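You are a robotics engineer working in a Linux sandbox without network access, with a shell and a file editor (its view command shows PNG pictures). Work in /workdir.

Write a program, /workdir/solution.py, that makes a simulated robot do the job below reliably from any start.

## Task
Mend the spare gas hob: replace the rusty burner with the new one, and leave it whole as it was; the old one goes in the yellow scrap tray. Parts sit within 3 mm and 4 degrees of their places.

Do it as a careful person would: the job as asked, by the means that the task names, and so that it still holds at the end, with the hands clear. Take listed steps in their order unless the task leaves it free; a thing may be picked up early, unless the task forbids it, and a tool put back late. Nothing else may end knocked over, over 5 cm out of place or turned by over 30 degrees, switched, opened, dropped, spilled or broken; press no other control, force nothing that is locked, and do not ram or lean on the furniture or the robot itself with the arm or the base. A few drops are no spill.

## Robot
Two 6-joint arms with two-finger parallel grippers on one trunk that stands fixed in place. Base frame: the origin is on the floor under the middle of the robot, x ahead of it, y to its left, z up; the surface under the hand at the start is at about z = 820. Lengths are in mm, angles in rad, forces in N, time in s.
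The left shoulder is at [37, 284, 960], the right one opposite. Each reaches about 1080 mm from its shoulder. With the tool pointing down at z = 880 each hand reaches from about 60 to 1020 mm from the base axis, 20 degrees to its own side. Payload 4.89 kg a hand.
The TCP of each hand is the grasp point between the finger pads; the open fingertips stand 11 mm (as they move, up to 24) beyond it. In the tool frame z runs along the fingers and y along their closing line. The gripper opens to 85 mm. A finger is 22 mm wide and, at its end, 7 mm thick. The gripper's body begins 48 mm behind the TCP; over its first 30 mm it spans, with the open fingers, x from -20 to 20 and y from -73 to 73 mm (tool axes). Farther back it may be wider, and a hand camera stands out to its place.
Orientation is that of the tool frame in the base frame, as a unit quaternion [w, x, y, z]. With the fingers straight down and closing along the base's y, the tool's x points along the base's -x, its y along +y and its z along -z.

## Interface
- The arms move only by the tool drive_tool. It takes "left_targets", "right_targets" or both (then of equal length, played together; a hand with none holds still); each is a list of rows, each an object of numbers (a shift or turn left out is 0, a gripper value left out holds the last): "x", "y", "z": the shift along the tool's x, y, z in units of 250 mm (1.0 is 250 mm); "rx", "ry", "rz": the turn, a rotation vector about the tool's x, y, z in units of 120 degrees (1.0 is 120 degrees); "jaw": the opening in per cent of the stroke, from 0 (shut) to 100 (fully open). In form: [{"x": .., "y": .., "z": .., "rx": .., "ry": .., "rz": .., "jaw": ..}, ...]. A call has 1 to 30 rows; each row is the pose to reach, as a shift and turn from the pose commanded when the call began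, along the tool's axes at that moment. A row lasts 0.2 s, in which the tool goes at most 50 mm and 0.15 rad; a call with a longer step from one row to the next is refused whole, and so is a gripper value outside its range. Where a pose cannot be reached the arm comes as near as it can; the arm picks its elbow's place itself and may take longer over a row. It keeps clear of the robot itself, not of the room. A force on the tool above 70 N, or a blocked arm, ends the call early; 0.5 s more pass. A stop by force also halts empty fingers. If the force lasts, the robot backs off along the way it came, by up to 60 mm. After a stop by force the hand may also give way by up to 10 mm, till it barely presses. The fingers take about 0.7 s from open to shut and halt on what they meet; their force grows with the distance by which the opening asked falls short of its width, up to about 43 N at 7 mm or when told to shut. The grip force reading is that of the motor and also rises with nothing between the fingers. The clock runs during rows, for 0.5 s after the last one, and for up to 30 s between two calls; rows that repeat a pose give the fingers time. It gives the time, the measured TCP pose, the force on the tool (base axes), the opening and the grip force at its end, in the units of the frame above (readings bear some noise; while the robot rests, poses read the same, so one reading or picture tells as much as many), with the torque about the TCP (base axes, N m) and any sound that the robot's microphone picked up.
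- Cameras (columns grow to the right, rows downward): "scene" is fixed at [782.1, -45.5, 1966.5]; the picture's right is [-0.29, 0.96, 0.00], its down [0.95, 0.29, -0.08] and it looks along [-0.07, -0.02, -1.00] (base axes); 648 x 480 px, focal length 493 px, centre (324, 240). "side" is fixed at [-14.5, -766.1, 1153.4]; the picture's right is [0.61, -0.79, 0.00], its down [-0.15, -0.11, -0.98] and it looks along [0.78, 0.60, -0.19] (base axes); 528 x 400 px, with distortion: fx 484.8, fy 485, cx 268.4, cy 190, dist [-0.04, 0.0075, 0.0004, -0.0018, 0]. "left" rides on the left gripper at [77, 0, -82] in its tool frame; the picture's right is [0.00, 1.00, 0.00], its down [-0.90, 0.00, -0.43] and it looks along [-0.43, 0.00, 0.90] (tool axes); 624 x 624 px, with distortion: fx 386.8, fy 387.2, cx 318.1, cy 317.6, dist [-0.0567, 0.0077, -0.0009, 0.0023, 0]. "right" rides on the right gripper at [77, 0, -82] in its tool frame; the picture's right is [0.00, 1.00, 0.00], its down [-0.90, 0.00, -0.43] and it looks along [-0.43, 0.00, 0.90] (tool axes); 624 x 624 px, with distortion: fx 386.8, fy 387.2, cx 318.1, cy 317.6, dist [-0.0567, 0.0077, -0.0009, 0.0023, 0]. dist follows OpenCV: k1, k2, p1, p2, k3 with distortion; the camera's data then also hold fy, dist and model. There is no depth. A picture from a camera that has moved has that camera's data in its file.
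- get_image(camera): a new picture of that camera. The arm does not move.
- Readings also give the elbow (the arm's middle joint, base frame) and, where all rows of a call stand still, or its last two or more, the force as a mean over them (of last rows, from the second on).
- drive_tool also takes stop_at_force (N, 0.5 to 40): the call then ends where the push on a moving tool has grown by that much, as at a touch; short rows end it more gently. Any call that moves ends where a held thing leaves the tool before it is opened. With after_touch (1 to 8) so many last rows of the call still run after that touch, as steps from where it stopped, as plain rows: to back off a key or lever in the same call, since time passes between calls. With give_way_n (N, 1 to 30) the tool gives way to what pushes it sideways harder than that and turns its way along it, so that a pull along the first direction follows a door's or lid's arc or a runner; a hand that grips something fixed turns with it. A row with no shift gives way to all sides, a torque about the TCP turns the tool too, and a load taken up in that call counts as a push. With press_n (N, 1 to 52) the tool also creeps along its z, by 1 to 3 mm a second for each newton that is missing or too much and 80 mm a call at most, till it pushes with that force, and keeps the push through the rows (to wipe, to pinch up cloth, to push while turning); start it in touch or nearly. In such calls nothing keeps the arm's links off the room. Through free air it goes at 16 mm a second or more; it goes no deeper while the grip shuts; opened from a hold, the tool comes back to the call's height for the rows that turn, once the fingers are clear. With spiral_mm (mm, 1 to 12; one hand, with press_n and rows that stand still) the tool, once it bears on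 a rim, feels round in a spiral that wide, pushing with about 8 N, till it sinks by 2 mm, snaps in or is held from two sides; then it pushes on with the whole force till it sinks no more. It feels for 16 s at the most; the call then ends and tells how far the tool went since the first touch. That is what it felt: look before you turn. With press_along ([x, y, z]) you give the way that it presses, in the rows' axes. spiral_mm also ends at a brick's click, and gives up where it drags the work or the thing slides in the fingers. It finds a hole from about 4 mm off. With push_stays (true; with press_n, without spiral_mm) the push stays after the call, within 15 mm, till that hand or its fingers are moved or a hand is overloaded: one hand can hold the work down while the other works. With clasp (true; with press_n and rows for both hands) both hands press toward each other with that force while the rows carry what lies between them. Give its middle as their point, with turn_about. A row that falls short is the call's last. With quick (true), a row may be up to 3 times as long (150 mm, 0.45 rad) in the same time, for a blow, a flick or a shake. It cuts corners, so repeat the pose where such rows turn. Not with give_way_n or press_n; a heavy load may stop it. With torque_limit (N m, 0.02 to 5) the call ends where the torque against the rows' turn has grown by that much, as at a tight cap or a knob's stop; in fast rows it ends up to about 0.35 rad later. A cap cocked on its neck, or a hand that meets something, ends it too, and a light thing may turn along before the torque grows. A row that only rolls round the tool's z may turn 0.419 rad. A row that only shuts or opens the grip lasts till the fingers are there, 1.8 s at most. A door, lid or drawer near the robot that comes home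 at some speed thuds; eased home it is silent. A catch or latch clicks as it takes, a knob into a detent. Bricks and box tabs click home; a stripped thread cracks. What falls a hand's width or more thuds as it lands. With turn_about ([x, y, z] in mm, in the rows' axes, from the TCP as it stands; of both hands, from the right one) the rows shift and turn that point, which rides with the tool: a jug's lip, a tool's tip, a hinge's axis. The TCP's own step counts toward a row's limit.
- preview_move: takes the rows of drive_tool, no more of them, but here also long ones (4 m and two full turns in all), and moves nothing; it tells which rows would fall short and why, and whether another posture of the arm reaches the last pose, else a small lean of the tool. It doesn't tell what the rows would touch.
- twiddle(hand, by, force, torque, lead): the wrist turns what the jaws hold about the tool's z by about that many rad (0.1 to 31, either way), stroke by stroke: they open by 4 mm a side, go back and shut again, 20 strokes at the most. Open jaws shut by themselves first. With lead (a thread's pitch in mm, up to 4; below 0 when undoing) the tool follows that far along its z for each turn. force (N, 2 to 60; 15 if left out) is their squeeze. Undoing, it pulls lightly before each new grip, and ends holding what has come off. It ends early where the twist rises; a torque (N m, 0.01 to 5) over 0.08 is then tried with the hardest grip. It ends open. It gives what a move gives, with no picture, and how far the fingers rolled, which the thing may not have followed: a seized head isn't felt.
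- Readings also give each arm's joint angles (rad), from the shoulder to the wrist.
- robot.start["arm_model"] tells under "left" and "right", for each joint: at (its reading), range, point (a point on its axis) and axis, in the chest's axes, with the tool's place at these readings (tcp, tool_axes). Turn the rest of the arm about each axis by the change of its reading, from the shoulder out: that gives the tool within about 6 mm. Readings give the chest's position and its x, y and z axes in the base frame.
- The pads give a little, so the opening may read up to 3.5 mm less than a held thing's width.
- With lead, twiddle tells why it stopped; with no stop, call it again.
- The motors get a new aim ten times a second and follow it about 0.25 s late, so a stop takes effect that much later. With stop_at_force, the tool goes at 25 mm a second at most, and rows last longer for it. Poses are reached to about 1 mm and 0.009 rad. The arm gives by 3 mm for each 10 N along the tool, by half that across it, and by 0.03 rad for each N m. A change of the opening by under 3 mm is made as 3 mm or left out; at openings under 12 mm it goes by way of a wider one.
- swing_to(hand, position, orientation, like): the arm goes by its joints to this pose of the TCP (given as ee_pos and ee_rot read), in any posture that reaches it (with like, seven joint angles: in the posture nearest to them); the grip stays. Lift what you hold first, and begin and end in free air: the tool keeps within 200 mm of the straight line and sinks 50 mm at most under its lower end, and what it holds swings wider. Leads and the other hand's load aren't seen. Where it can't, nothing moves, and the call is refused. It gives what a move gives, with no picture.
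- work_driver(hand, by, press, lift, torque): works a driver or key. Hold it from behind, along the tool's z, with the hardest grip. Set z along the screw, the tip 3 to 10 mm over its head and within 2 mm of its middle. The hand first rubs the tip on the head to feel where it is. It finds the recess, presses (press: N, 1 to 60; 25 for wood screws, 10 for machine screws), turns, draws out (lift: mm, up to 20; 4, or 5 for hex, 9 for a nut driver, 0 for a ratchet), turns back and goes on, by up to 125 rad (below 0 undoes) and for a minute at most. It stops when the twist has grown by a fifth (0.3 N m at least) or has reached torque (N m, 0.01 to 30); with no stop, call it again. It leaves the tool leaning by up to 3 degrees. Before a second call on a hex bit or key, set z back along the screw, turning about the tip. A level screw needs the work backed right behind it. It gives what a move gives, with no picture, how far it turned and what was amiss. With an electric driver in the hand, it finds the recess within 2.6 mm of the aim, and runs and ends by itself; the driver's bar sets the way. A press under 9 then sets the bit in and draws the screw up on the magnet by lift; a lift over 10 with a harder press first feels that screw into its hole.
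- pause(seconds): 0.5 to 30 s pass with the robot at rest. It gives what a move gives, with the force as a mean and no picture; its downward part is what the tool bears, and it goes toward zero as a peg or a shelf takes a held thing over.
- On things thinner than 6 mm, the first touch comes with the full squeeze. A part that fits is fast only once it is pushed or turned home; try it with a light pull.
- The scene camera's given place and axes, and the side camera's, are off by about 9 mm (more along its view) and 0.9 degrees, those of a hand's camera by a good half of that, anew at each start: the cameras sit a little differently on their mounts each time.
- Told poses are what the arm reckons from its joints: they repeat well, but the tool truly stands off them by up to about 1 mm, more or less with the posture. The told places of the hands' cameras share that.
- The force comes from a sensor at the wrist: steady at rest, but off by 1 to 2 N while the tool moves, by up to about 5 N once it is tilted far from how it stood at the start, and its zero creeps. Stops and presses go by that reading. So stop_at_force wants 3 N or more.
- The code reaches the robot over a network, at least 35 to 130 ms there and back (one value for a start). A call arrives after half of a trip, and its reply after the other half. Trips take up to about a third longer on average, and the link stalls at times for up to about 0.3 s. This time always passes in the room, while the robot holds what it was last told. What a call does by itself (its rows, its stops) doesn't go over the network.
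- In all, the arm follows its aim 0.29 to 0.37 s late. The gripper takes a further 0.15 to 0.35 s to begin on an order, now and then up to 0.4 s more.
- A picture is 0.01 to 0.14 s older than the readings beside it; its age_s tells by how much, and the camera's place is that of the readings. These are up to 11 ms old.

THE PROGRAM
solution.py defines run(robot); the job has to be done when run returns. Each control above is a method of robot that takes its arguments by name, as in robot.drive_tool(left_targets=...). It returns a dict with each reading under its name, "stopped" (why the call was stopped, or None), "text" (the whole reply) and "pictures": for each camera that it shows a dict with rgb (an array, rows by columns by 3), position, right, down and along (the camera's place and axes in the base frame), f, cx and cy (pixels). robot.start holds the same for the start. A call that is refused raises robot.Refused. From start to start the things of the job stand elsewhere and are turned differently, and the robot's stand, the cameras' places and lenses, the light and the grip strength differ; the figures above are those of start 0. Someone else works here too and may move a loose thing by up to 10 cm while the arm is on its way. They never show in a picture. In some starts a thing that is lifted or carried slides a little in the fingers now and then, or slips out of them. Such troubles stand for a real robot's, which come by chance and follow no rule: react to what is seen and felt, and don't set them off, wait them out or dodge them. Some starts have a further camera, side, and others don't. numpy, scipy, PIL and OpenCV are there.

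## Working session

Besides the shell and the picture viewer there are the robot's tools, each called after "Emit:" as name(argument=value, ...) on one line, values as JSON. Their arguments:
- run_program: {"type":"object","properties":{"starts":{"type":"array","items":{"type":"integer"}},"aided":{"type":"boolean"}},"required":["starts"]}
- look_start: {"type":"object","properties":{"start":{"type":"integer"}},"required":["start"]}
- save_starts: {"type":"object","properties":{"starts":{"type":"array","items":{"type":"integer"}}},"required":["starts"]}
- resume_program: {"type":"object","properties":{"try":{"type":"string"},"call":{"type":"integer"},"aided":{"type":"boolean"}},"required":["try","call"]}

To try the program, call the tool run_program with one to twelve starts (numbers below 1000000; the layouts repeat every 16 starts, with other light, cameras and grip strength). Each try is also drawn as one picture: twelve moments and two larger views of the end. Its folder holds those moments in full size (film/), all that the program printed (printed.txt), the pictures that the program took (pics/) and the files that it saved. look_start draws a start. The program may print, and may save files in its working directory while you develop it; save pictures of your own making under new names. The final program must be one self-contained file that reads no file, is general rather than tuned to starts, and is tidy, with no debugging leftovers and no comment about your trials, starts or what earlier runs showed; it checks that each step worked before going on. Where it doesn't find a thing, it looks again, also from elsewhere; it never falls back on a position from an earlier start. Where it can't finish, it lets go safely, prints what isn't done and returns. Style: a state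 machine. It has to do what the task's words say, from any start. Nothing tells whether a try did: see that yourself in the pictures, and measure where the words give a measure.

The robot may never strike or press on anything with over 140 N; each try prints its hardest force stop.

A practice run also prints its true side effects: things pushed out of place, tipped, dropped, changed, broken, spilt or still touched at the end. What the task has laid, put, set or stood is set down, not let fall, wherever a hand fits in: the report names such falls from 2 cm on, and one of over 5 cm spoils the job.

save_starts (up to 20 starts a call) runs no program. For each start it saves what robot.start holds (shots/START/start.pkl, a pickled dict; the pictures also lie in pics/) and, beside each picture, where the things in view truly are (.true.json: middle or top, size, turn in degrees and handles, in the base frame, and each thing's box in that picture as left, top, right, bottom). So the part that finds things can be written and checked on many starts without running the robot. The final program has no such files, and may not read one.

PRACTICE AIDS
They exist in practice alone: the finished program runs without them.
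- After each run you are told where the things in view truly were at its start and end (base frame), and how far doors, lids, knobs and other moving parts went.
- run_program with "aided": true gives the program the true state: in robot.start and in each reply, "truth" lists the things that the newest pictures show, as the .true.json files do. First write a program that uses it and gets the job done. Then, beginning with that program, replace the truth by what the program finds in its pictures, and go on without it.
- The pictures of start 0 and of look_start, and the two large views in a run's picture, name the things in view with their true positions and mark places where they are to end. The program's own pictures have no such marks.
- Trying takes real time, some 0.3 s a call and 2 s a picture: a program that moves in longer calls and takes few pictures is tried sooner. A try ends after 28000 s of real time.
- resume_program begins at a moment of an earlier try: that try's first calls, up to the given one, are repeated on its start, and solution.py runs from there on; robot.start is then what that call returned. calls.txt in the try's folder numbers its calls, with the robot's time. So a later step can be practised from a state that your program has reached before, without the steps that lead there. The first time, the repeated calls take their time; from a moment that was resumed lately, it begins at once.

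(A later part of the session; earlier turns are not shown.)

```bash
cd /workdir/dev; cat src/b_vision.py
```

```text
# ------------------------------------------------------------------------- pictures

# Per colour, the bounds of log(red / green), of log(green / blue) and of the
# brightness (1 is white), each as (lowest, highest).
COLOURS = {
    "red": ((0.55, 3.0), (-0.25, 0.45), (0.05, 1.0)),
    "gold": ((0.08, 0.42), (0.6, 3.0), (0.08, 1.0)),
    "yellow": ((0.02, 0.33), (0.6, 3.0), (0.15, 1.0)),
    "beech": ((0.15, 0.45), (0.3, 0.9), (0.2, 1.0)),
    "rust": ((0.35, 0.85), (0.25, 0.8), (0.05, 0.7)),
    "slate": ((-0.2, 0.05), (-0.25, 0.02), (0.05, 0.55)),
    "iron": ((-0.1, 0.1), (-0.12, 0.1), (0.0, 0.36)),
    "steel": ((-0.07, 0.07), (-0.07, 0.08), (0.3, 1.0)),
    "paper": ((-0.06, 0.1), (-0.04, 0.18), (0.3, 1.0)),
}


@dataclass
class Camera:
    """What has been learnt about a camera: how it really sits on its mount, and its colour cast."""
    name: str
    mount: np.ndarray = field(default_factory=pose)
    cast: np.ndarray = field(default_factory=lambda: np.zeros(2))


def sample(image, pixels):
    pixels = np.asarray(pixels, np.float32)
    found = cv2.remap(image, pixels.reshape(len(pixels), -1, 2), None, cv2.INTER_LINEAR)
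    return found.reshape(pixels.shape[:-1] + image.shape[2:])


class View:
    """One picture, freed of distortion. For a hand's camera, `tool` and `width` tell where the fingers are."""

    def __init__(self, camera, picture, tool=None, width=None):
        self.camera, self.tool, self.width = camera, tool, width
        self.focal = np.array([picture["f"], picture.get("fy") or picture["f"]], np.float32)
        self.centre = np.array([picture["cx"], picture["cy"]], np.float32)
        self.rgb = np.ascontiguousarray(picture["rgb"], np.uint8)
        self.valid = np.ones(self.rgb.shape[:2], np.uint8)
        if picture.get("dist") is not None:
            lens = np.array([[self.focal[0], 0, self.centre[0]], [0, self.focal[1], self.centre[1]], [0, 0, 1]], float)
            maps = cv2.initUndistortRectifyMap(lens, np.array(picture["dist"], float), None, lens,
                                               self.valid.shape[::-1], cv2.CV_32FC1)
            self.rgb = cv2.remap(self.rgb, *maps, cv2.INTER_CUBIC, borderMode=cv2.BORDER_REPLICATE)
            self.valid = cv2.remap(self.valid, *maps, cv2.INTER_NEAREST)
        axes = np.array([picture[key] for key in ("right", "down", "along")], float).T
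        self.told = pose(picture["position"], np.degrees(Rotation.from_matrix(axes).as_rotvec()))
        self.maps = {}

    @property
    def pose(self):
        return self.told @ self.camera.mount

    def pixels(self, points):
        """Where points, given in the camera's frame, appear."""
        return points[..., :2] / np.maximum(points[..., 2:], 5) * self.focal + self.centre

    def cached(self, key, make):
        key = (key, self.camera.mount.tobytes(), self.camera.cast.tobytes())
        if key not in self.maps:
            self.maps[key] = make()
        return self.maps[key]

    def unmasked(self):
        """1 where the picture shows something other than the hand's own fingers."""
        def make():
            mask = self.valid.copy()
            for low, high in finger_boxes(self.width) if self.tool is not None else ():
                corners = self.pixels(apply(inv(self.pose) @ self.tool, grid(*zip(low, high))))
                cv2.fillConvexPoly(mask, cv2.convexHull(corners.astype(np.int32)), 0)
            return cv2.erode(mask, np.ones((9, 9), np.uint8), borderValue=0).astype(np.float32)
        return self.cached("mask", make)

    @cached_property
    def tensor(self):
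        """The colour gradient's tensor (xx, xy, yy), in units of the picture's grain."""
        image = cv2.GaussianBlur(np.sqrt(self.rgb.astype(np.float32) + 4), (0, 0), 0.8)
        across, down = cv2.Sobel(image, -1, 1, 0) / 8, cv2.Sobel(image, -1, 0, 1) / 8
        tensor = np.stack([(across * across).sum(-1), (across * down).sum(-1), (down * down).sum(-1)], -1)
        return tensor / np.float32(0.006 + 4 * np.median(tensor[..., 0] + tensor[..., 2]))

    @cached_property
    def ridges(self):
        """Thin edges, as the cosine and sine of twice their normal's angle, weighted by their contrast."""
        xx, xy, yy = np.moveaxis(self.tensor, -1, 0)
        angle, energy = np.arctan2(2 * xy, xx - yy) / 2, xx + yy
        normal = np.stack([np.cos(angle), np.sin(angle)], -1)
        here = np.moveaxis(np.indices(energy.shape)[::-1], 0, -1)
        crest = (energy >= sample(energy, here + normal)) & (energy > sample(energy, here - normal))
        return np.stack([xx - yy, 2 * xy], -1) * (crest * energy / (energy + 1) ** 2)[..., None]

    def flow(self, blur):
        """The edges spread over about `blur` pixels."""
        blur = 1.3 ** round(math.log(max(blur, 0.8), 1.3))

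        def make():
            spread = cv2.GaussianBlur(self.ridges * self.unmasked()[..., None], (0, 0), blur) * 2.5 * blur
            return spread / np.sqrt(1 + (spread ** 2).sum(-1, keepdims=True))
        return self.cached(blur, make)

    @cached_property
    def hues(self):
        image = cv2.GaussianBlur(self.rgb.astype(np.float32), (0, 0), 1.2)
        return np.dstack([-np.diff(np.log(image + 3), axis=-1), image.max(-1) / 255])

    def likeness(self, colour):
        """How well each pixel has this colour, from 0 to 1."""
        def make():
            low, high = np.transpose(COLOURS[colour])
            hues = self.hues - (*self.camera.cast, 0)
            beyond = np.maximum(np.maximum(low - hues, hues - high), 0) / 0.05
            return (np.exp(-(beyond ** 2).sum(-1)) * self.unmasked()).astype(np.float32)
        return self.cached(colour, make)

    def project_edges(self, local, edges):
        """The pixels and image normals of edges whose shape has the pose `local` in the camera's frame."""
        at = self.pixels(apply(local, edges[..., 0, :]))
        along = unit(self.pixels(apply(local, edges[..., 0, :] + 0.5 * edges[..., 1, :])) - at)
        return at, np.stack([along[..., 1], -along[..., 0]], -1)

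    def edge_match(self, local, edges, blur):
        """For a stack of poses in the camera's frame, how well the edges agree, give or take `blur` mm."""
        at, normal = self.project_edges(local, edges)
        flow = sample(self.flow(blur * self.focal[0] / norm(position(local).mean(0))), at)
        u, v = normal[..., 0], normal[..., 1]
        return (flow[..., 0] * (u * u - v * v) + flow[..., 1] * 2 * u * v).mean(1)

    def nearest_edges(self, at, normal, reach):
        """For each pixel, the offset along its normal to the best edge within reach, and that edge's weight."""
        offsets = np.arange(-reach - 0.25, reach + 0.3, 0.25)
        xx, xy, yy = np.moveaxis(sample(self.tensor, at[:, None] + offsets[:, None] * normal[:, None]), -1, 0)
        u, v = normal[:, :1], normal[:, 1:]
        across = np.maximum(xx * u * u + 2 * xy * u * v + yy * v * v, 0)
        smooth = cv2.GaussianBlur(np.sqrt(across), (9, 1), 2, borderType=cv2.BORDER_REPLICATE)
        crest = (smooth > np.roll(smooth, 1, 1)) & (smooth >= np.roll(smooth, -1, 1)) & (np.abs(offsets) <= reach)
        weight = crest * across / (across + 1 + 4 * (xx + yy - across))
        best = (weight * across ** 0.15 * np.exp(-(offsets / reach) ** 2)).argmax(1)
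        return offsets[best], weight[np.arange(len(at)), best]


# ------------------------------------------------------------------------ the world

@dataclass(eq=False)
class Body:
    name: str
    shape: Shape
    pose: np.ndarray = None
    seat_turn: float = 0.0

    def distance(self, points):
        result = norm(points - position(self.pose), axis=-1) - self.shape.radius
        near = result < 100
        result[near] = self.shape.distance(apply(inv(self.pose), points[near]))
        return result


class Relief:
    """A map of the heights of all that stands on the worktop."""
    CELL, LOW, SIZE = 3.0, np.array([200.0, -1200.0]), (400, 800)

    def __init__(self, world, skip=()):
        self.heights = np.full(self.SIZE, world.table, np.float32)
        for body in world.others(skip):
            skin = apply(body.pose, body.shape.skin)
            np.maximum.at(self.heights, self.cells(skin), skin[:, 2])
        self.heights = cv2.morphologyEx(self.heights, cv2.MORPH_CLOSE, np.ones((3, 3), np.uint8))

    def cells(self, points):
        index = np.clip(((points[..., :2] - self.LOW) / self.CELL).astype(int), 0, np.subtract(self.SIZE, 1))
        return index[..., 0], index[..., 1]

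    def rest(self, shape, poses, detail=200):
        """A stack of poses, each let down or lifted till the shape touches what is under it."""
        rises = []
        for some in np.array_split(poses, 1 + len(poses) * detail // 1000000):
            skin = apply(some, shape.skin[:detail])
            rises.append((self.heights[self.cells(skin)] - skin[..., 2]).max(-1))
        return shifted(Z, np.concatenate(rises)) @ poses


class World:
    """Where the things of the job are believed to be; a thing not yet found has no pose."""
    NOMINAL_TABLE = 820.0
    ROOM_BEHIND_HOB = 45

    def __init__(self):
        self.hob = Body("gas hob", hob_shape())
        self.tray = Body("scrap tray", tray_shape())
        self.leaflet = Body("leaflet", leaflet_shape())
        self.block = Body("wooden block", block_shape())
        self.old = Body("rusty burner", burner_shape("rust"))
        self.new = Body("new burner", burner_shape("slate"))
        self.bowl = Body("drip bowl", bowl_shape())
        self.cap = Body("flame cap", cap_shape())
        self.support = Body("pan support", support_shape())
        self.parts = [self.old, self.new, self.bowl, self.cap, self.support]
        self.bodies = [self.hob, self.tray, self.leaflet, self.block] + self.parts

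    @property
    def top(self):
        """The frame at the middle of the hob's top."""
        return self.hob.pose @ shifted(Z, -self.hob.shape.seat)

    @property
    def table(self):
        return self.NOMINAL_TABLE if self.hob.pose is None else position(self.top)[2] - HOB_HEIGHT

    def seat(self, part):
        return self.top @ shifted(Z, part.shape.seat) @ turned(Z, part.seat_turn)

    def is_seated(self, part, slack=1.0):
        if part.pose is None:
            return False
        off = inv(self.seat(part)) @ part.pose
        askew = abs(wrap(heading(off), part.shape.period)) if part.shape.period else 0
        return max(norm(position(off)[:2]) / 2.1, abs(position(off)[2]) / 2.2, tilt(off) / 3.2, askew / 2.5) < slack

    def seated(self, skip=()):
        return [part for part in self.parts if part not in skip and self.is_seated(part, 1.5)]

    def move_hob(self, where):
        for body in self.seated():
            body.pose = where @ inv(self.hob.pose) @ body.pose
        self.hob.pose = where

    def stand_hob_level(self):
        """Pictures tell heights poorly, so one that nearly agrees with the worktop's is drawn toward that."""
        error = self.table - self.NOMINAL_TABLE
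        drop = error - np.clip(error, -0.6, 0.6) if abs(error) < 4 else 0
        self.move_hob(pose(position(self.hob.pose) - drop * Z, heading(self.hob.pose) * Z))

    def others(self, skip=()):
        return [body for body in self.bodies if body.pose is not None and body not in skip]

    def distance(self, points, skip=(), leeway=0):
        """Signed distance from the things, the worktop and the wall behind the hob, which counts as `leeway` farther off."""
        found = [points[..., 2] - self.table] + [body.distance(points) for body in self.others(skip)]
        if self.hob.pose is not None:
            found.append(HOB_HALF + self.ROOM_BEHIND_HOB + leeway - (points - position(self.top)) @ self.top[:3, 0])
        return np.min(found, 0)

    def clearance(self, tools, width, skip=()):
        """The room that the hand has at each of these poses."""
        centres, radii = hand_points(round(width))
        return (self.distance(apply(tools, centres), skip) - radii).min(-1)

    def in_sight(self, body, where, view, points):
        """Which of a body's points, were it at `where`, the view would show."""
        eye = position(view.pose)
        spots = apply(where, points)
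        seen = sample(view.unmasked(), view.pixels(apply(inv(view.pose), spots))) > 0.9
        for other in [Body(body.name, body.shape, where)] + self.others([body]):
            toward, apart = unit(eye - spots), position(other.pose) - spots
            depth = (apart * toward).sum(-1)
            asked = seen & (norm(apart - np.maximum(depth, 0)[:, None] * toward, axis=-1) < other.shape.radius)
            if asked.any():
                length = min(depth[asked].max() + other.shape.radius, norm(eye - position(where)) * 0.8)
                seen[asked] = ~hidden(other.distance, spots[asked], toward[asked], length)
        return seen

    def edges_in_sight(self, body, where, view):
        edges = body.shape.edges
        sight = unit(position(inv(where) @ view.pose) - edges[:, 0])
        edges = edges[(np.abs((sight * edges[:, 2]).sum(-1)) < 0.045) & (np.abs((sight * edges[:, 1]).sum(-1)) < 0.97)]
        return edges[self.in_sight(body, where, view, edges[:, 0])]


# ------------------------------------------------------------------ fitting shapes
# A freedom gives, for the three shifts and three turns of a thing, how far each may
# plausibly be from the guess.

FREE = np.array([20, 20, 20, 30, 30, 30.0])
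FLAT = np.array([20, 20, 0.3, 0.1, 0.1, 30.0])
STANDING = np.array([20, 20, 5, 0.1, 0.1, 30.0])
NEAR = np.array([2, 2, 2, 3, 3, 3.0])
HELD_ACROSS = np.array([2.5, 0.4, 3, 0.5, 5, 0.5])
HELD_AT_EDGE = np.array([2.5, 1, 3, 5, 5, 2.5])
SURE, FOUND, FAIR, HINT = 0.55, 0.4, 0.3, 0.2       # levels of agreement between a shape and the pictures


def nudged(poses, steps, frame=None):
    """Poses changed by (shift, turn) along the axes of `frame`, or about their own origins."""
    frame = pose(position(poses)) if frame is None else frame
    return frame @ pose(steps[..., :3], steps[..., 3:]) @ inv(frame) @ poses


def match(shape, views, poses, blur):
    """A quick score for many poses: how well edges and colour agree, give or take `blur` mm."""
    scores = np.zeros(len(poses))
    edges, patches = shape.templates
    for view, first in itertools.product(views, range(0, len(poses), 4000)):
        some = slice(first, first + 4000)
        local = (inv(view.pose) @ poses[some]).astype(np.float32)
        side = (position(inv(local)) @ SIGHT_LINES.T).argmax(1)
        scores[some] += view.edge_match(local, edges[side], blur)
        scores[some] += 0.5 * sample(view.likeness(shape.colour), view.pixels(apply(local, patches[side]))).mean(1)
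    return scores


def distinct(poses, scores, count, apart):
    """The best poses, without those whose place and axis are nearly those of a better one."""
    poses, chosen = poses[np.argsort(-scores)[:40 * count]], []
    marks = np.concatenate([position(poses), 40 * poses[:, :3, 2]], 1)
    open_ones = np.ones(len(poses), bool)
    while open_ones.any() and len(chosen) < count:
        chosen.append(open_ones.argmax())
        open_ones &= norm(marks - marks[chosen[-1]], axis=1) > apart
    return poses[chosen]


def climb(score, seeds, spread, blur, frame=None):
    """The best few poses that a random uphill search on score(poses, blur) reaches from the best seeds."""
    poses = seeds
    for count in (64, 32, 12, 5):
        poses = distinct(poses, score(poses, blur), count, blur)
        for size in (1, 0.7, 0.5, 0.35):
            steps = RANDOM.normal(size=(len(poses), 30, 6)) * spread * blur * size
            steps[:, 0] = 0
            tries = nudged(poses[:, None], steps, frame)
            scores = score(tries.reshape(-1, 4, 4), blur).reshape(len(poses), -1)
            poses = tries[np.arange(len(poses)), scores.argmax(1)]
        blur = max(blur * 0.55, 0.6)
    return poses


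def adjust(tracks, relative, freedom, reaches, start=None):
    """The unknowns that lay edges best on the pictures, by robust least squares.

    A track is (view, edges), and relative(unknowns) gives for each track the pose
    of its shape in the camera's frame. The reaches are in pixels.
    """
    def pixels(unknowns):
        return [view.pixels(apply(local, edges[:, 0])) for (view, edges), local in zip(tracks, relative(unknowns))]

    unknowns = np.zeros(len(freedom)) if start is None else start
    for reach in reaches:
        here = pixels(unknowns)
        moved = [pixels(unknowns + 0.01 * step) for step in np.eye(len(freedom))]
        stiffness, pull = np.diag(freedom ** -2.0), -unknowns / freedom ** 2
        for index, ((view, edges), local) in enumerate(zip(tracks, relative(unknowns))):
            if len(edges):
                at, normal = view.project_edges(local, edges)
                offset, weight = view.nearest_edges(at, normal, reach)
                weight = weight / (1 + (2.5 * offset / reach) ** 2)
                slopes = np.array([((other[index] - here[index]) * normal).sum(-1) / 0.01 for other in moved])
                stiffness, pull = stiffness + (slopes * weight) @ slopes.T, pull + (slopes * weight) @ offset
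        unknowns = unknowns + np.linalg.solve(stiffness, pull)
    return unknowns


def refine(world, body, guess, views, freedom, frame=None, riders=(), reaches=(4, 3, 3, 2.5, 2, 2, 2, 2)):
    """The exact pose near a good guess. Riders are bodies that move with this one and help to find it."""
    links = [(other, inv(body.pose) @ other.pose) for other in riders] + [(body, pose())]
    pairs = [(view, other, link) for view in views for other, link in links]
    tracks = [(view, world.edges_in_sight(other, guess @ link, view)) for view, other, link in pairs]
    steps = adjust(tracks, lambda x: [inv(view.pose) @ nudged(guess, x, frame) @ link for view, _, link in pairs],
                   freedom, reaches)
    return nudged(guess, steps, frame)


def agreement(world, body, where, views):
    """From 0 to 1, how much of the edges and colour that the body would show at `where` is really there."""
    edges_found, edges_due, colour_found, colour_due = 0, 10, 0, 3
    for view in views:
        local = inv(view.pose) @ where
        edges = world.edges_in_sight(body, where, view)
        patches = body.shape.skin[:150][world.in_sight(body, where, view, body.shape.skin[:150])]
        if len(edges) and len(patches):
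            offset, weight = view.nearest_edges(*view.project_edges(local, edges), 2.5)
            edges_found += (np.minimum(weight * 1.5, 1) * np.exp(-(offset / 1.5) ** 2)).sum()
            colour_found += sample(view.likeness(body.shape.colour), view.pixels(apply(local, patches))).sum()
            edges_due, colour_due = edges_due + len(edges), colour_due + len(patches)
    return edges_found / edges_due * math.sqrt(colour_found / colour_due)


@dataclass(order=True)
class Fit:
    score: float
    pose: np.ndarray = field(compare=False)


def best_of(world, body, guesses, views, freedom, **options):
    """The best fit near any of the guesses. Of the turns that look alike, it has the one last believed."""
    fits = [refine(world, body, guess, views, freedom, **options) for guess in guesses]
    best = max(Fit(agreement(world, body, fit, views), fit) for fit in fits)
    if body.pose is not None:
        twist, period = heading(inv(body.pose) @ best.pose), body.shape.period
        best.pose = best.pose @ turned(Z, (wrap(twist, period) if period else 0) - twist)
    return best


def best_fit(world, body, seeds, views, freedom, blur):
    """The best fit that grows from seeds of which one is right to within about `blur` mm."""
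    spread = np.minimum(freedom / 10, 1) * np.repeat([1, math.degrees(1.5 / body.shape.radius)], 3)
    guesses = list(climb(partial(match, body.shape, views), seeds, spread, blur))
    return best_of(world, body, guesses + list(seeds) * (len(seeds) == 1), views, freedom)


def held_fit(world, part, view, pinch, freedom):
    """The fit of a part that may have slid or swung in the fingers, which pinch it at the frame `pinch`."""
    kept = best_of(world, part, [part.pose], [view], np.minimum(freedom, (0.4, 0.4, 0.4, 1, 1, 1)), frame=pinch)
    guesses = list(nudged(part.pose, np.outer((0, 3, 6, 9), (0, 0, 1, 0, 0, 0)), pinch))
    edges = world.edges_in_sight(part, part.pose, view)[::2].astype(np.float32)
    if len(edges):
        steps = RANDOM.normal(size=(8000, 6)) * freedom * RANDOM.uniform(0, 3, (8000, 6))
        steps[:, 2] = np.abs(steps[:, 2])
        guesses += list(climb(lambda poses, blur: view.edge_match((inv(view.pose) @ poses).astype(np.float32), edges, blur),
                              nudged(part.pose, steps, pinch), freedom / 6, 2.5, pinch))
    slid = best_of(world, part, guesses, [view], freedom, frame=pinch, reaches=(7, 5, 4, 3, 2.5, 2, 2, 2))
    return slid if slid.score > max(kept.score + 0.04, HINT) else kept


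def sweep(world, body, views, centre, half, leans=(0,)):
    """The best fit anywhere within `half` of the centre, lying on what is there."""
    shape = body.shape
    step = float(np.clip(shape.radius / 6, 6, 18))
    swing = math.degrees(1.5 * step / shape.radius)
    span = min(shape.period, 180 if shape.period == 180 else 90) / 2
    spins = turned(Z, np.arange(-span, span, swing) if span else [0])
    ways = [(lean, way) for lean in leans for way in np.linspace(0, 360, 1 + round(360 * math.sin(math.radians(lean)) / swing), endpoint=False)]
    lean, way = np.transpose(ways)
    stances = ((turned(Z, way) @ turned(Y, lean) @ turned(Z, -way))[:, None] @ spins).reshape(-1, 4, 4)
    spots = grid(*[np.arange(c - h, c + h + 1, step) for c, h in zip(centre, np.broadcast_to(half, 2))], [0])
    seeds = (pose(spots)[:, None] @ stances).reshape(-1, 4, 4)
    if body in world.parts:
        seeds = Relief(world, [body]).rest(shape, seeds, 120)
    else:
        seeds = shifted(Z, world.table + shape.half[2]) @ seeds
        seeds = seeds[world.distance(position(seeds), [body] + world.parts) > 8]
    freedom = FREE if len(leans) > 1 else STANDING if body in world.parts else FLAT
    return best_fit(world, body, seeds, views, freedom, 0.7 * step)


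def evolve(tracks, relative, freedom, blurs):
    """Rough unknowns for `adjust`, from a crowd of guesses that is drawn again and again round its best ones."""
    crowd = RANDOM.normal(size=(6000, len(freedom))) * freedom
    for blur in blurs:
        crowd = np.clip(crowd, -2.7 * freedom, 2.7 * freedom)
        scores = sum(view.edge_match(local.astype(np.float32), edges[::2].astype(np.float32), blur)
                     for (view, edges), local in zip(tracks, relative(crowd)) if len(edges))
        best = crowd[np.argsort(-scores)[:60]]
        crowd = RANDOM.multivariate_normal(best.mean(0), 1.7 * np.cov(best.T), 1500)
    return best.mean(0)


def calibrate(world, camera, views, hob_freedom, afresh):
    """Find together how a hand's camera sits on its mount and where the whole hob is."""
    def relative(x):
        return [inv(view.told @ pose(x[..., :3], x[..., 3:6])) @ nudged(guess, x[..., 6:]) @ link for view, link in pairs]

    guess = world.hob.pose
    freedom = np.concatenate([(6, 6, 12, 0.7, 0.7, 0.7), hob_freedom])
    unknowns = np.concatenate([position(camera.mount), rotation_vector(camera.mount), np.zeros(6)])
    for bodies, reaches in (([world.hob], (8, 6, 4, 3)), ([world.hob] + world.seated(), (3, 3, 2.5, 2, 2, 2))):
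        pairs = [(view, inv(world.hob.pose) @ body.pose) for view in views for body in bodies]
        tracks = [(view, world.edges_in_sight(body, body.pose, view)) for view in views for body in bodies]
        if afresh and len(bodies) == 1:
            unknowns = evolve(tracks, relative, freedom, (14, 12, 10, 8, 6, 5, 4, 3, 2.5, 2))
        unknowns = adjust(tracks, relative, freedom, reaches, unknowns)
        camera.mount = pose(unknowns[:3], unknowns[3:6])
        world.move_hob(nudged(guess, unknowns[6:]))


def balance(world, camera, views):
    """Take a camera's colour cast from the steel of the drip bowl."""
    hues = []
    for view in views:
        skin = world.bowl.shape.skin[:500]
        skin = skin[world.in_sight(world.bowl, world.bowl.pose, view, skin)]
        if len(skin):
            hues += list(sample(view.hues, view.pixels(apply(inv(view.pose) @ world.bowl.pose, skin))))
    hues = [hue[:2] for hue in hues if 0.2 < hue[2] < 0.93]
    if len(hues) > 20:
        camera.cast = np.clip(np.median(hues, 0), -0.2, 0.2)


def learn_camera(world, camera, views, find_hob):
    """Learn a hand camera's mount and colour cast from pictures of the whole hob. Gives whether they then agree."""
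    guess = world.hob.pose
    for _ in range(3):
        if find_hob:
            calibrate(world, camera, views, (20, 20, 1.5, 0.15, 0.15, 3), afresh=True)
            world.stand_hob_level()
        calibrate(world, camera, views, (0.7, 0.7, 0.02, 0.01, 0.01, 0.2), afresh=not find_hob)
        balance(world, camera, views)
        if agreement(world, world.hob, world.hob.pose, views) > SURE:
            return True
        world.move_hob(guess)
        camera.mount = pose()
    return False
```

```bash
cd /workdir/dev; cat src/c_arm.py
```

```text
# -------------------------------------------------------------------------- the arms

DOWN = turned(Y, 180)
BACK = shifted(Z, -36)      # from a grasp to where the fingers are clear of the part
HAND_CAMERA = np.array([77.0, 0, -82])
FULLY_OPEN = 85.0


class Mishap(Exception):
    """A step didn't go as planned; what it dealt with has to be looked at anew."""


class Arm:
    """One arm with its hand and camera. All moves are given as poses of the TCP in the base frame."""
    REACH, WRIST, OFFSET, LINK = 807, 242.1, 134, 100

    def __init__(self, robot, side):
        self.robot, self.side = robot, side
        self.sign = 1 if side == "left" else -1
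        self.base = np.add(robot.start["chest position"], robot.start["arm_model"][side]["point"][0])
        self.home = pose((440, 400 * self.sign, 1130)) @ DOWN
        self.camera = Camera(side)
        self.read(robot.start)

    def read(self, reply):
        w, x, y, z = reply[f"{self.side}_ee_rot"]
        self.tool = pose(reply[f"{self.side}_ee_pos"], np.degrees(Rotation.from_quat([x, y, z, w]).as_rotvec()))
        self.width = float(np.clip(reply[f"{self.side}_grip_width"], 0, FULLY_OPEN))
        return reply

    def picture(self):
        self.wait(0.5)
        return View(self.camera, self.robot.get_image(camera=self.side)["pictures"][self.side], self.tool, self.width)

    def wait(self, seconds):
        self.read(self.robot.pause(seconds=seconds))

    def posture(self, tools):
        """For each pose the angles (azimuth, lean away, lean aside, roll), and the arm's outer joint."""
        wrist = position(tools) - self.WRIST * tools[..., :3, 2]
        x, y, _ = (wrist - self.base).T
        out = np.maximum(np.hypot(x, y), self.OFFSET + 1)
        azimuth = np.degrees(np.arctan2(y, x) + self.sign * np.arcsin(self.OFFSET / out))
        local = turned(Z, -azimuth) @ tools @ DOWN
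        angles = np.stack([azimuth, -np.degrees(np.arctan2(local[:, 0, 2], local[:, 2, 2])),
                           -np.degrees(np.arcsin(np.clip(local[:, 1, 2], -1, 1))),
                           np.degrees(np.arctan2(local[:, 1, 0], local[:, 1, 1]))], -1)
        joint = wrist - self.LINK * (turned(Z, azimuth) @ turned(Y, -angles[:, 1]))[:, :3, 0]
        return angles, joint

    @staticmethod
    def oriented(angles):
        azimuth, away, aside, roll = np.transpose(angles)
        return turned(Z, azimuth) @ turned(Y, -away) @ turned(X, aside) @ turned(Z, roll) @ DOWN

    def strain(self, tools):
        """How awkward each pose is for the arm; infinite where it can't be taken."""
        angles, joint = self.posture(tools)
        _, away, aside, roll = angles.T
        stretch = np.sqrt(np.maximum(((joint - self.base) ** 2).sum(-1) - self.OFFSET ** 2, 0))
        able = ((stretch < self.REACH) & (stretch > 230) & (np.abs(roll) < 165) & (np.abs(aside) < 62)
                & (away > -45) & (away < 72) & (joint[:, 2] > World.NOMINAL_TABLE + 65))
        return np.where(able, np.abs(roll) / 90 + np.maximum(stretch - self.REACH + 25, 0) / 25, np.inf)

    def blend(self, start, goal, via=()):
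        """Closely spaced poses from start to goal, along straight lines through the points `via`."""
        angles = self.posture(np.array([start, goal]))[0]
        corners = np.array([position(start), *via, position(goal)])
        along = np.concatenate([[0], np.cumsum(norm(np.diff(corners, axis=0), axis=1) + 1e-3)])
        share = np.linspace(0, 1, 2 + int(max(along[-1] / 10, np.abs(angles[1] - angles[0]).max() / 3)))
        points = np.stack([np.interp(share * along[-1], along, axis) for axis in corners.T], -1)
        return pose(points) @ self.oriented(angles[0] + np.outer(share, angles[1] - angles[0]))

    def drive(self, targets, jaw=None, **options):
        """Play one call's rows. Gives why the call was stopped, or None."""
        rows = []
        for step in inv(self.tool) @ np.array(targets):
            values = np.concatenate([position(step) / 250, rotation_vector(step) / 120])
            rows.append(dict(zip(("x", "y", "z", "rx", "ry", "rz"), values.tolist())))
            if jaw is not None:
                rows[-1]["jaw"] = float(np.clip(100 * jaw / FULLY_OPEN, 0, 100))
        try:
            return self.read(self.robot.drive_tool(**{f"{self.side}_targets": rows}, **options))["stopped"]
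        except self.robot.Refused as refusal:
            raise Mishap(f"a move was refused: {refusal}") from refusal

    def pace(self, path, speed):
        """The rows that run through the path's poses at a speed in mm/s, starting and ending gently."""
        path = np.concatenate([[self.tool], path])
        steps = inv(path[:-1]) @ path[1:]
        spans = np.maximum(norm(position(steps), axis=1) / (0.2 * speed),
                           norm(rotation_vector(steps), axis=1) / min(0.07 * speed, 7.5)) + 1e-6
        ends = np.cumsum(spans)
        ramp = np.array([0.5] + [1] * max(math.ceil(ends[-1]) - 1, 0) + [0.5])
        times = np.cumsum(ramp) / ramp.sum() * ends[-1]
        index = np.minimum(np.searchsorted(ends, times), len(steps) - 1)
        share = 1 - (ends[index] - times)[:, None] / spans[index, None]
        return path[index] @ pose(position(steps)[index] * share, rotation_vector(steps)[index] * share)

    def follow(self, path, speed, jaw=None):
        """Go through free air along the path."""
        rows = self.pace(path, speed)
        for some in np.array_split(rows, math.ceil(len(rows) / 28)):
            stopped = self.drive([*some, some[-1]], jaw)
            if stopped:
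                raise Mishap(stopped)
            distance, angle = difference(self.tool, some[-1])
            if distance > 10 or angle > 4:
                raise Mishap(f"the {self.side} arm fell short of a pose")

    def move(self, target, speed=100, jaw=None):
        self.follow([target], speed, jaw)

    def align(self, target):
        """Take a nearby pose as exactly as the arm can."""
        for _ in range(3):
            distance, angle = difference(self.tool, target)
            if distance > 0.55 or angle > 0.4:
                self.move(target, 50)

    def feel(self, path, force, speed):
        """Go slowly along the path. Gives whether the hand or its load touched something on the way."""
        rows = self.pace(path, speed)
        for some in np.array_split(rows, math.ceil(len(rows) / 30)):
            stopped = self.drive(some, stop_at_force=force)
            if stopped:
                if "left the tool" in stopped:
                    raise Mishap(stopped)
                return True
        return False

    def set_jaw(self, width):
        self.drive([self.tool] * 4, width)


# ------------------------------------------------------------------------- planning

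def route(world, arm, origin, goal, width, load=None, held=None):
    """A low path from above the origin to above the goal on which the hand and its load clear everything, or None."""
    skip = [load] if load else []
    cargo = apply(held, load.shape.skin[:700]) if load else None

    def lack(tools):
        missing = (6 if load else 18) - np.min([world.clearance(tools, w, skip) for w in widths], 0)
        if load:
            gap = load.shape.gap
            missing = np.maximum(missing, gap - world.distance(apply(tools, cargo), skip, gap + 5).min(-1))
        return missing

    widths = {width, width if load else FULLY_OPEN}
    start, end = position(origin), position(goal)
    middle, aside = (start + end) / 2, unit(np.cross(Z, end - start))
    detours = [[]] + [[middle + side * aside] for side in (-45, 45, -100, 100)]
    detours += [[start - back * X, end - back * X] for back in (40, 120)]
    best_cost, best = np.inf, None
    for via in detours:
        path = arm.blend(origin, goal, via)
        strides = norm(np.diff(position(path), axis=0), axis=1)
        if strides.sum() >= best_cost:
            continue
        lift, low = np.zeros(len(path)), np.arange(len(path))
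        while len(low) and lift.max() < 300:
            missing = lack(shifted(Z, lift[low]) @ path[low])
            low = low[missing > 0]
            lift[low] += missing[missing > 0] + 1.5
        apart = np.abs(np.subtract.outer(*[np.arange(len(path))] * 2))
        heights = ((position(path)[:, 2] + lift) - 7 * np.maximum(apart - 2, 0)).max(1)
        path = shifted(Z, heights - position(path)[:, 2]) @ path
        cost = strides.sum() + 4 * (heights.max() - max(start[2], end[2]))
        if not len(low) and cost < best_cost and np.isfinite(arm.strain(path[1:])).all():
            best_cost, best = cost, path
    return best


def look_pose(world, arm, target, roll, lean, distance):
    """A free pose from which the hand's camera sees the target, as near to the wish as can be, or None."""
    options = grid(np.arange(-135, 136, 15), np.arange(0, 51, 5), distance + np.array([-30, 0, 40, 90]))
    azimuth = arm.posture(pose([target]) @ DOWN)[0][0, 0]
    tools = arm.oriented(np.c_[np.full(len(options), azimuth), options[:, 1], 0 * options[:, 1], options[:, 0]])
    aim = math.cos(math.radians(18)) * Z - math.sin(math.radians(18)) * X
    tools = pose(target) @ tools @ pose(-HAND_CAMERA - np.outer(options[:, 2], aim))
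    cost = (np.abs(options - (roll, lean, distance)) / (15, 10, 30)).sum(1) + 0.5 * arm.strain(tools)
    for index in np.argsort(cost)[:min(150, np.isfinite(cost).sum())]:
        if world.clearance(tools[index], FULLY_OPEN) > 24:
            return tools[index]
    return None


@dataclass
class Plan:
    """One move of a part: who takes it how, and where to."""
    cost: float
    arm: Arm
    grip: Grip
    grasp: np.ndarray       # the tool's pose in the part's frame
    depth: float            # how far the fingertips reach past the place where the part is held
    opening: float
    goal: np.ndarray        # the part's pose when it is let go


def hand_penalty(world, part, where, tool, width, opening):
    """What it costs that the hand is short of room to take or leave the part at `where`."""
    def room(tools, jaw):
        centres, radii = hand_points(round(jaw))
        points = apply(tools, centres)
        own = Body(part.name, part.shape, where).distance(points) - radii
        return own.min(), (world.distance(points, [part], -16) - radii).min()

    opened = min(room(tool @ shifted(Z, [0, -10, -22, -36]), opening))
    shut = min(room(shifted(Z, [0, 15, 35]) @ tool, width)[1], room(tool[None], width + 4)[0])
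    if min(opened, shut) < 0.2:
        return np.inf
    return 0.6 * max(4 - opened, 0) + 0.5 * max(1.5 - shut, 0)


def plan_move(world, arm, part, goals, shunned=()):
    """The best way for this arm to bring the part to one of the goals (pose, lean, cost), or None.

    A goal with a lean has the part let go askew, turned about the fingers' closing line.
    """
    shape = part.shape
    kinds = [(grip, lean, depth, spare, flip) for grip in shape.grips for lean in grip.leans for depth in grip.depths
             for spare in (17, 9) for flip in ((90, -90) if grip.radius else (90,))]
    grasps = np.array([pose((grip.radius, 0, grip.height - shape.seat), flip * Z) @ turned(Y, lean) @ DOWN
                       @ shifted(Z, depth - fingertip(grip.width)) for grip, lean, depth, _, flip in kinds])
    own_costs = np.array([grip.cost + 10 * (1 - depth / grip.depths[0]) + (spare < 17) for grip, _, depth, spare, _ in kinds])
    sides = shape.sides
    ends = np.array([goal @ turned(Z, side) @ turned(X, lean) for goal, lean, _ in goals for side in sides])
    stations = [part.pose @ turned(Z, sides), ends]

    def rough_cost(wheres):
        tools = (wheres[None] @ grasps[:, None]).reshape(-1, 4, 4)
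        lean = 180 - tilt(tools)
        cost = np.full(len(tools), np.inf)
        fit = (lean < 72) & (np.abs(tools[:, 2, 1]) < 0.75)
        if fit.any():
            cost[fit] = lean[fit] / 12 + arm.strain(tools[fit]) + 0.5 * arm.strain(shifted(Z, 75) @ tools[fit])
        return cost.reshape(len(grasps), -1), tools.reshape(len(grasps), -1, 4, 4)

    costs, tools = zip(*map(rough_cost, stations))
    costs[1][:] += np.repeat([cost for _, _, cost in goals], len(sides))
    for tool in shunned:
        near = norm(position(tools[0]) - position(tool), axis=-1) < 12
        costs[0][near & (np.einsum("...ij,ij", tools[0][..., :3, :3], tool[:3, :3]) > 2.85)] += 4
    twist = np.abs(wrap(np.tile(sides, len(goals)) - sides[:, None])) / 10 * (part not in (world.old, world.new))

    def pair_costs(kind):
        return own_costs[kind] + costs[0][kind][:, None] + costs[1][kind] + twist

    totals, checked = np.array([pair_costs(kind).min() for kind in range(len(kinds))]), set()
    for _ in range(5000):
        kind = totals.argmin()
        if not np.isfinite(totals[kind]):
            break
        first, last = np.unravel_index(pair_costs(kind).argmin(), twist.shape)
        grip, _, depth, spare, _ = kinds[kind]
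        opening = min(max(grip.width, 8) + spare, FULLY_OPEN)
        unchecked = [(end, kind, index) for end, index in enumerate((first, last)) if (end, kind, index) not in checked]
        if not unchecked:
            return Plan(totals[kind], arm, grip, turned(Z, sides[first]) @ grasps[kind], depth, opening,
                        ends[last] @ turned(Z, -sides[first]))
        end, _, index = unchecked[0]
        checked.add(unchecked[0])
        costs[end][kind, index] += hand_penalty(world, part, stations[end][index], tools[end][kind, index], grip.width, opening)
        totals[kind] = pair_costs(kind).min()
    return None


def free_spots(world, part, wish, count=4):
    """Upright poses (pose, cost) on the hob's top or the worktop where the part is in nothing's way."""
    shape, radius = part.shape, part.shape.half[0]
    top = inv(world.top)
    taken = np.concatenate([apply(top @ body.pose, body.shape.skin[:200])[:, 1] for body in world.others([part])])
    spots = grid(np.arange(-HOB_HALF - 9, HOB_HALF + World.ROOM_BEHIND_HOB - radius - 11, 4),
                 np.arange(taken.min() - 100, taken.max() + 100, 4), [0])
    spots = spots[norm(spots, axis=1) > shape.keep_out + 6]
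    beyond_tray = np.abs(apply(inv(world.tray.pose) @ world.top, spots)) - world.tray.shape.half
    spots = spots[norm(np.maximum(beyond_tray[:, :2], 0), axis=1) > radius + 20]
    cost = norm(spots[:, :2] - wish, axis=1) / 25
    for other in world.parts:
        if other is not part and other.pose is not None and not world.is_seated(other, 3):
            there = position(top @ other.pose) * (1, 1, 0)
            cost[norm(spots - there, axis=1) < radius + other.shape.half[0] + 28] = np.inf
    for end in [world.new.pose] * (part is not world.new) + [world.tray.pose]:
        lane = position(top @ end) * (1, 1, 0)
        off_lane = norm(spots - np.outer(np.clip(spots @ lane / (lane @ lane + 1), 0, 1), lane), axis=1)
        cost += np.maximum(radius + 35 - off_lane, 0) / 12
    relief = Relief(world, [part])
    ground = relief.heights[relief.cells(apply(world.top, spots)[:, None] + circle(shape.footing, 0, 8)[:, 0])]
    on_table = ground.max(1) < world.table + 1.5
    on_hob = (np.abs(ground - position(world.top)[2]) < 1.5).all(1)
    cost[~on_table & ~on_hob] = np.inf
    found = []
    while len(found) < count and np.isfinite(cost.min()):
        index = cost.argmin()
        spot = world.top @ pose(spots[index] + (shape.half[2] - HOB_HEIGHT * on_table[index]) * Z, part.seat_turn * Z)
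        if world.distance(apply(shifted(Z, 12) @ spot, shape.skin[:600]), [part]).min() > 11:
            found.append((spot, cost[index]))
            cost[norm(spots - spots[index], axis=1) < 70] = np.inf
        cost[norm(spots - spots[index], axis=1) < 7] = np.inf
    return found
```

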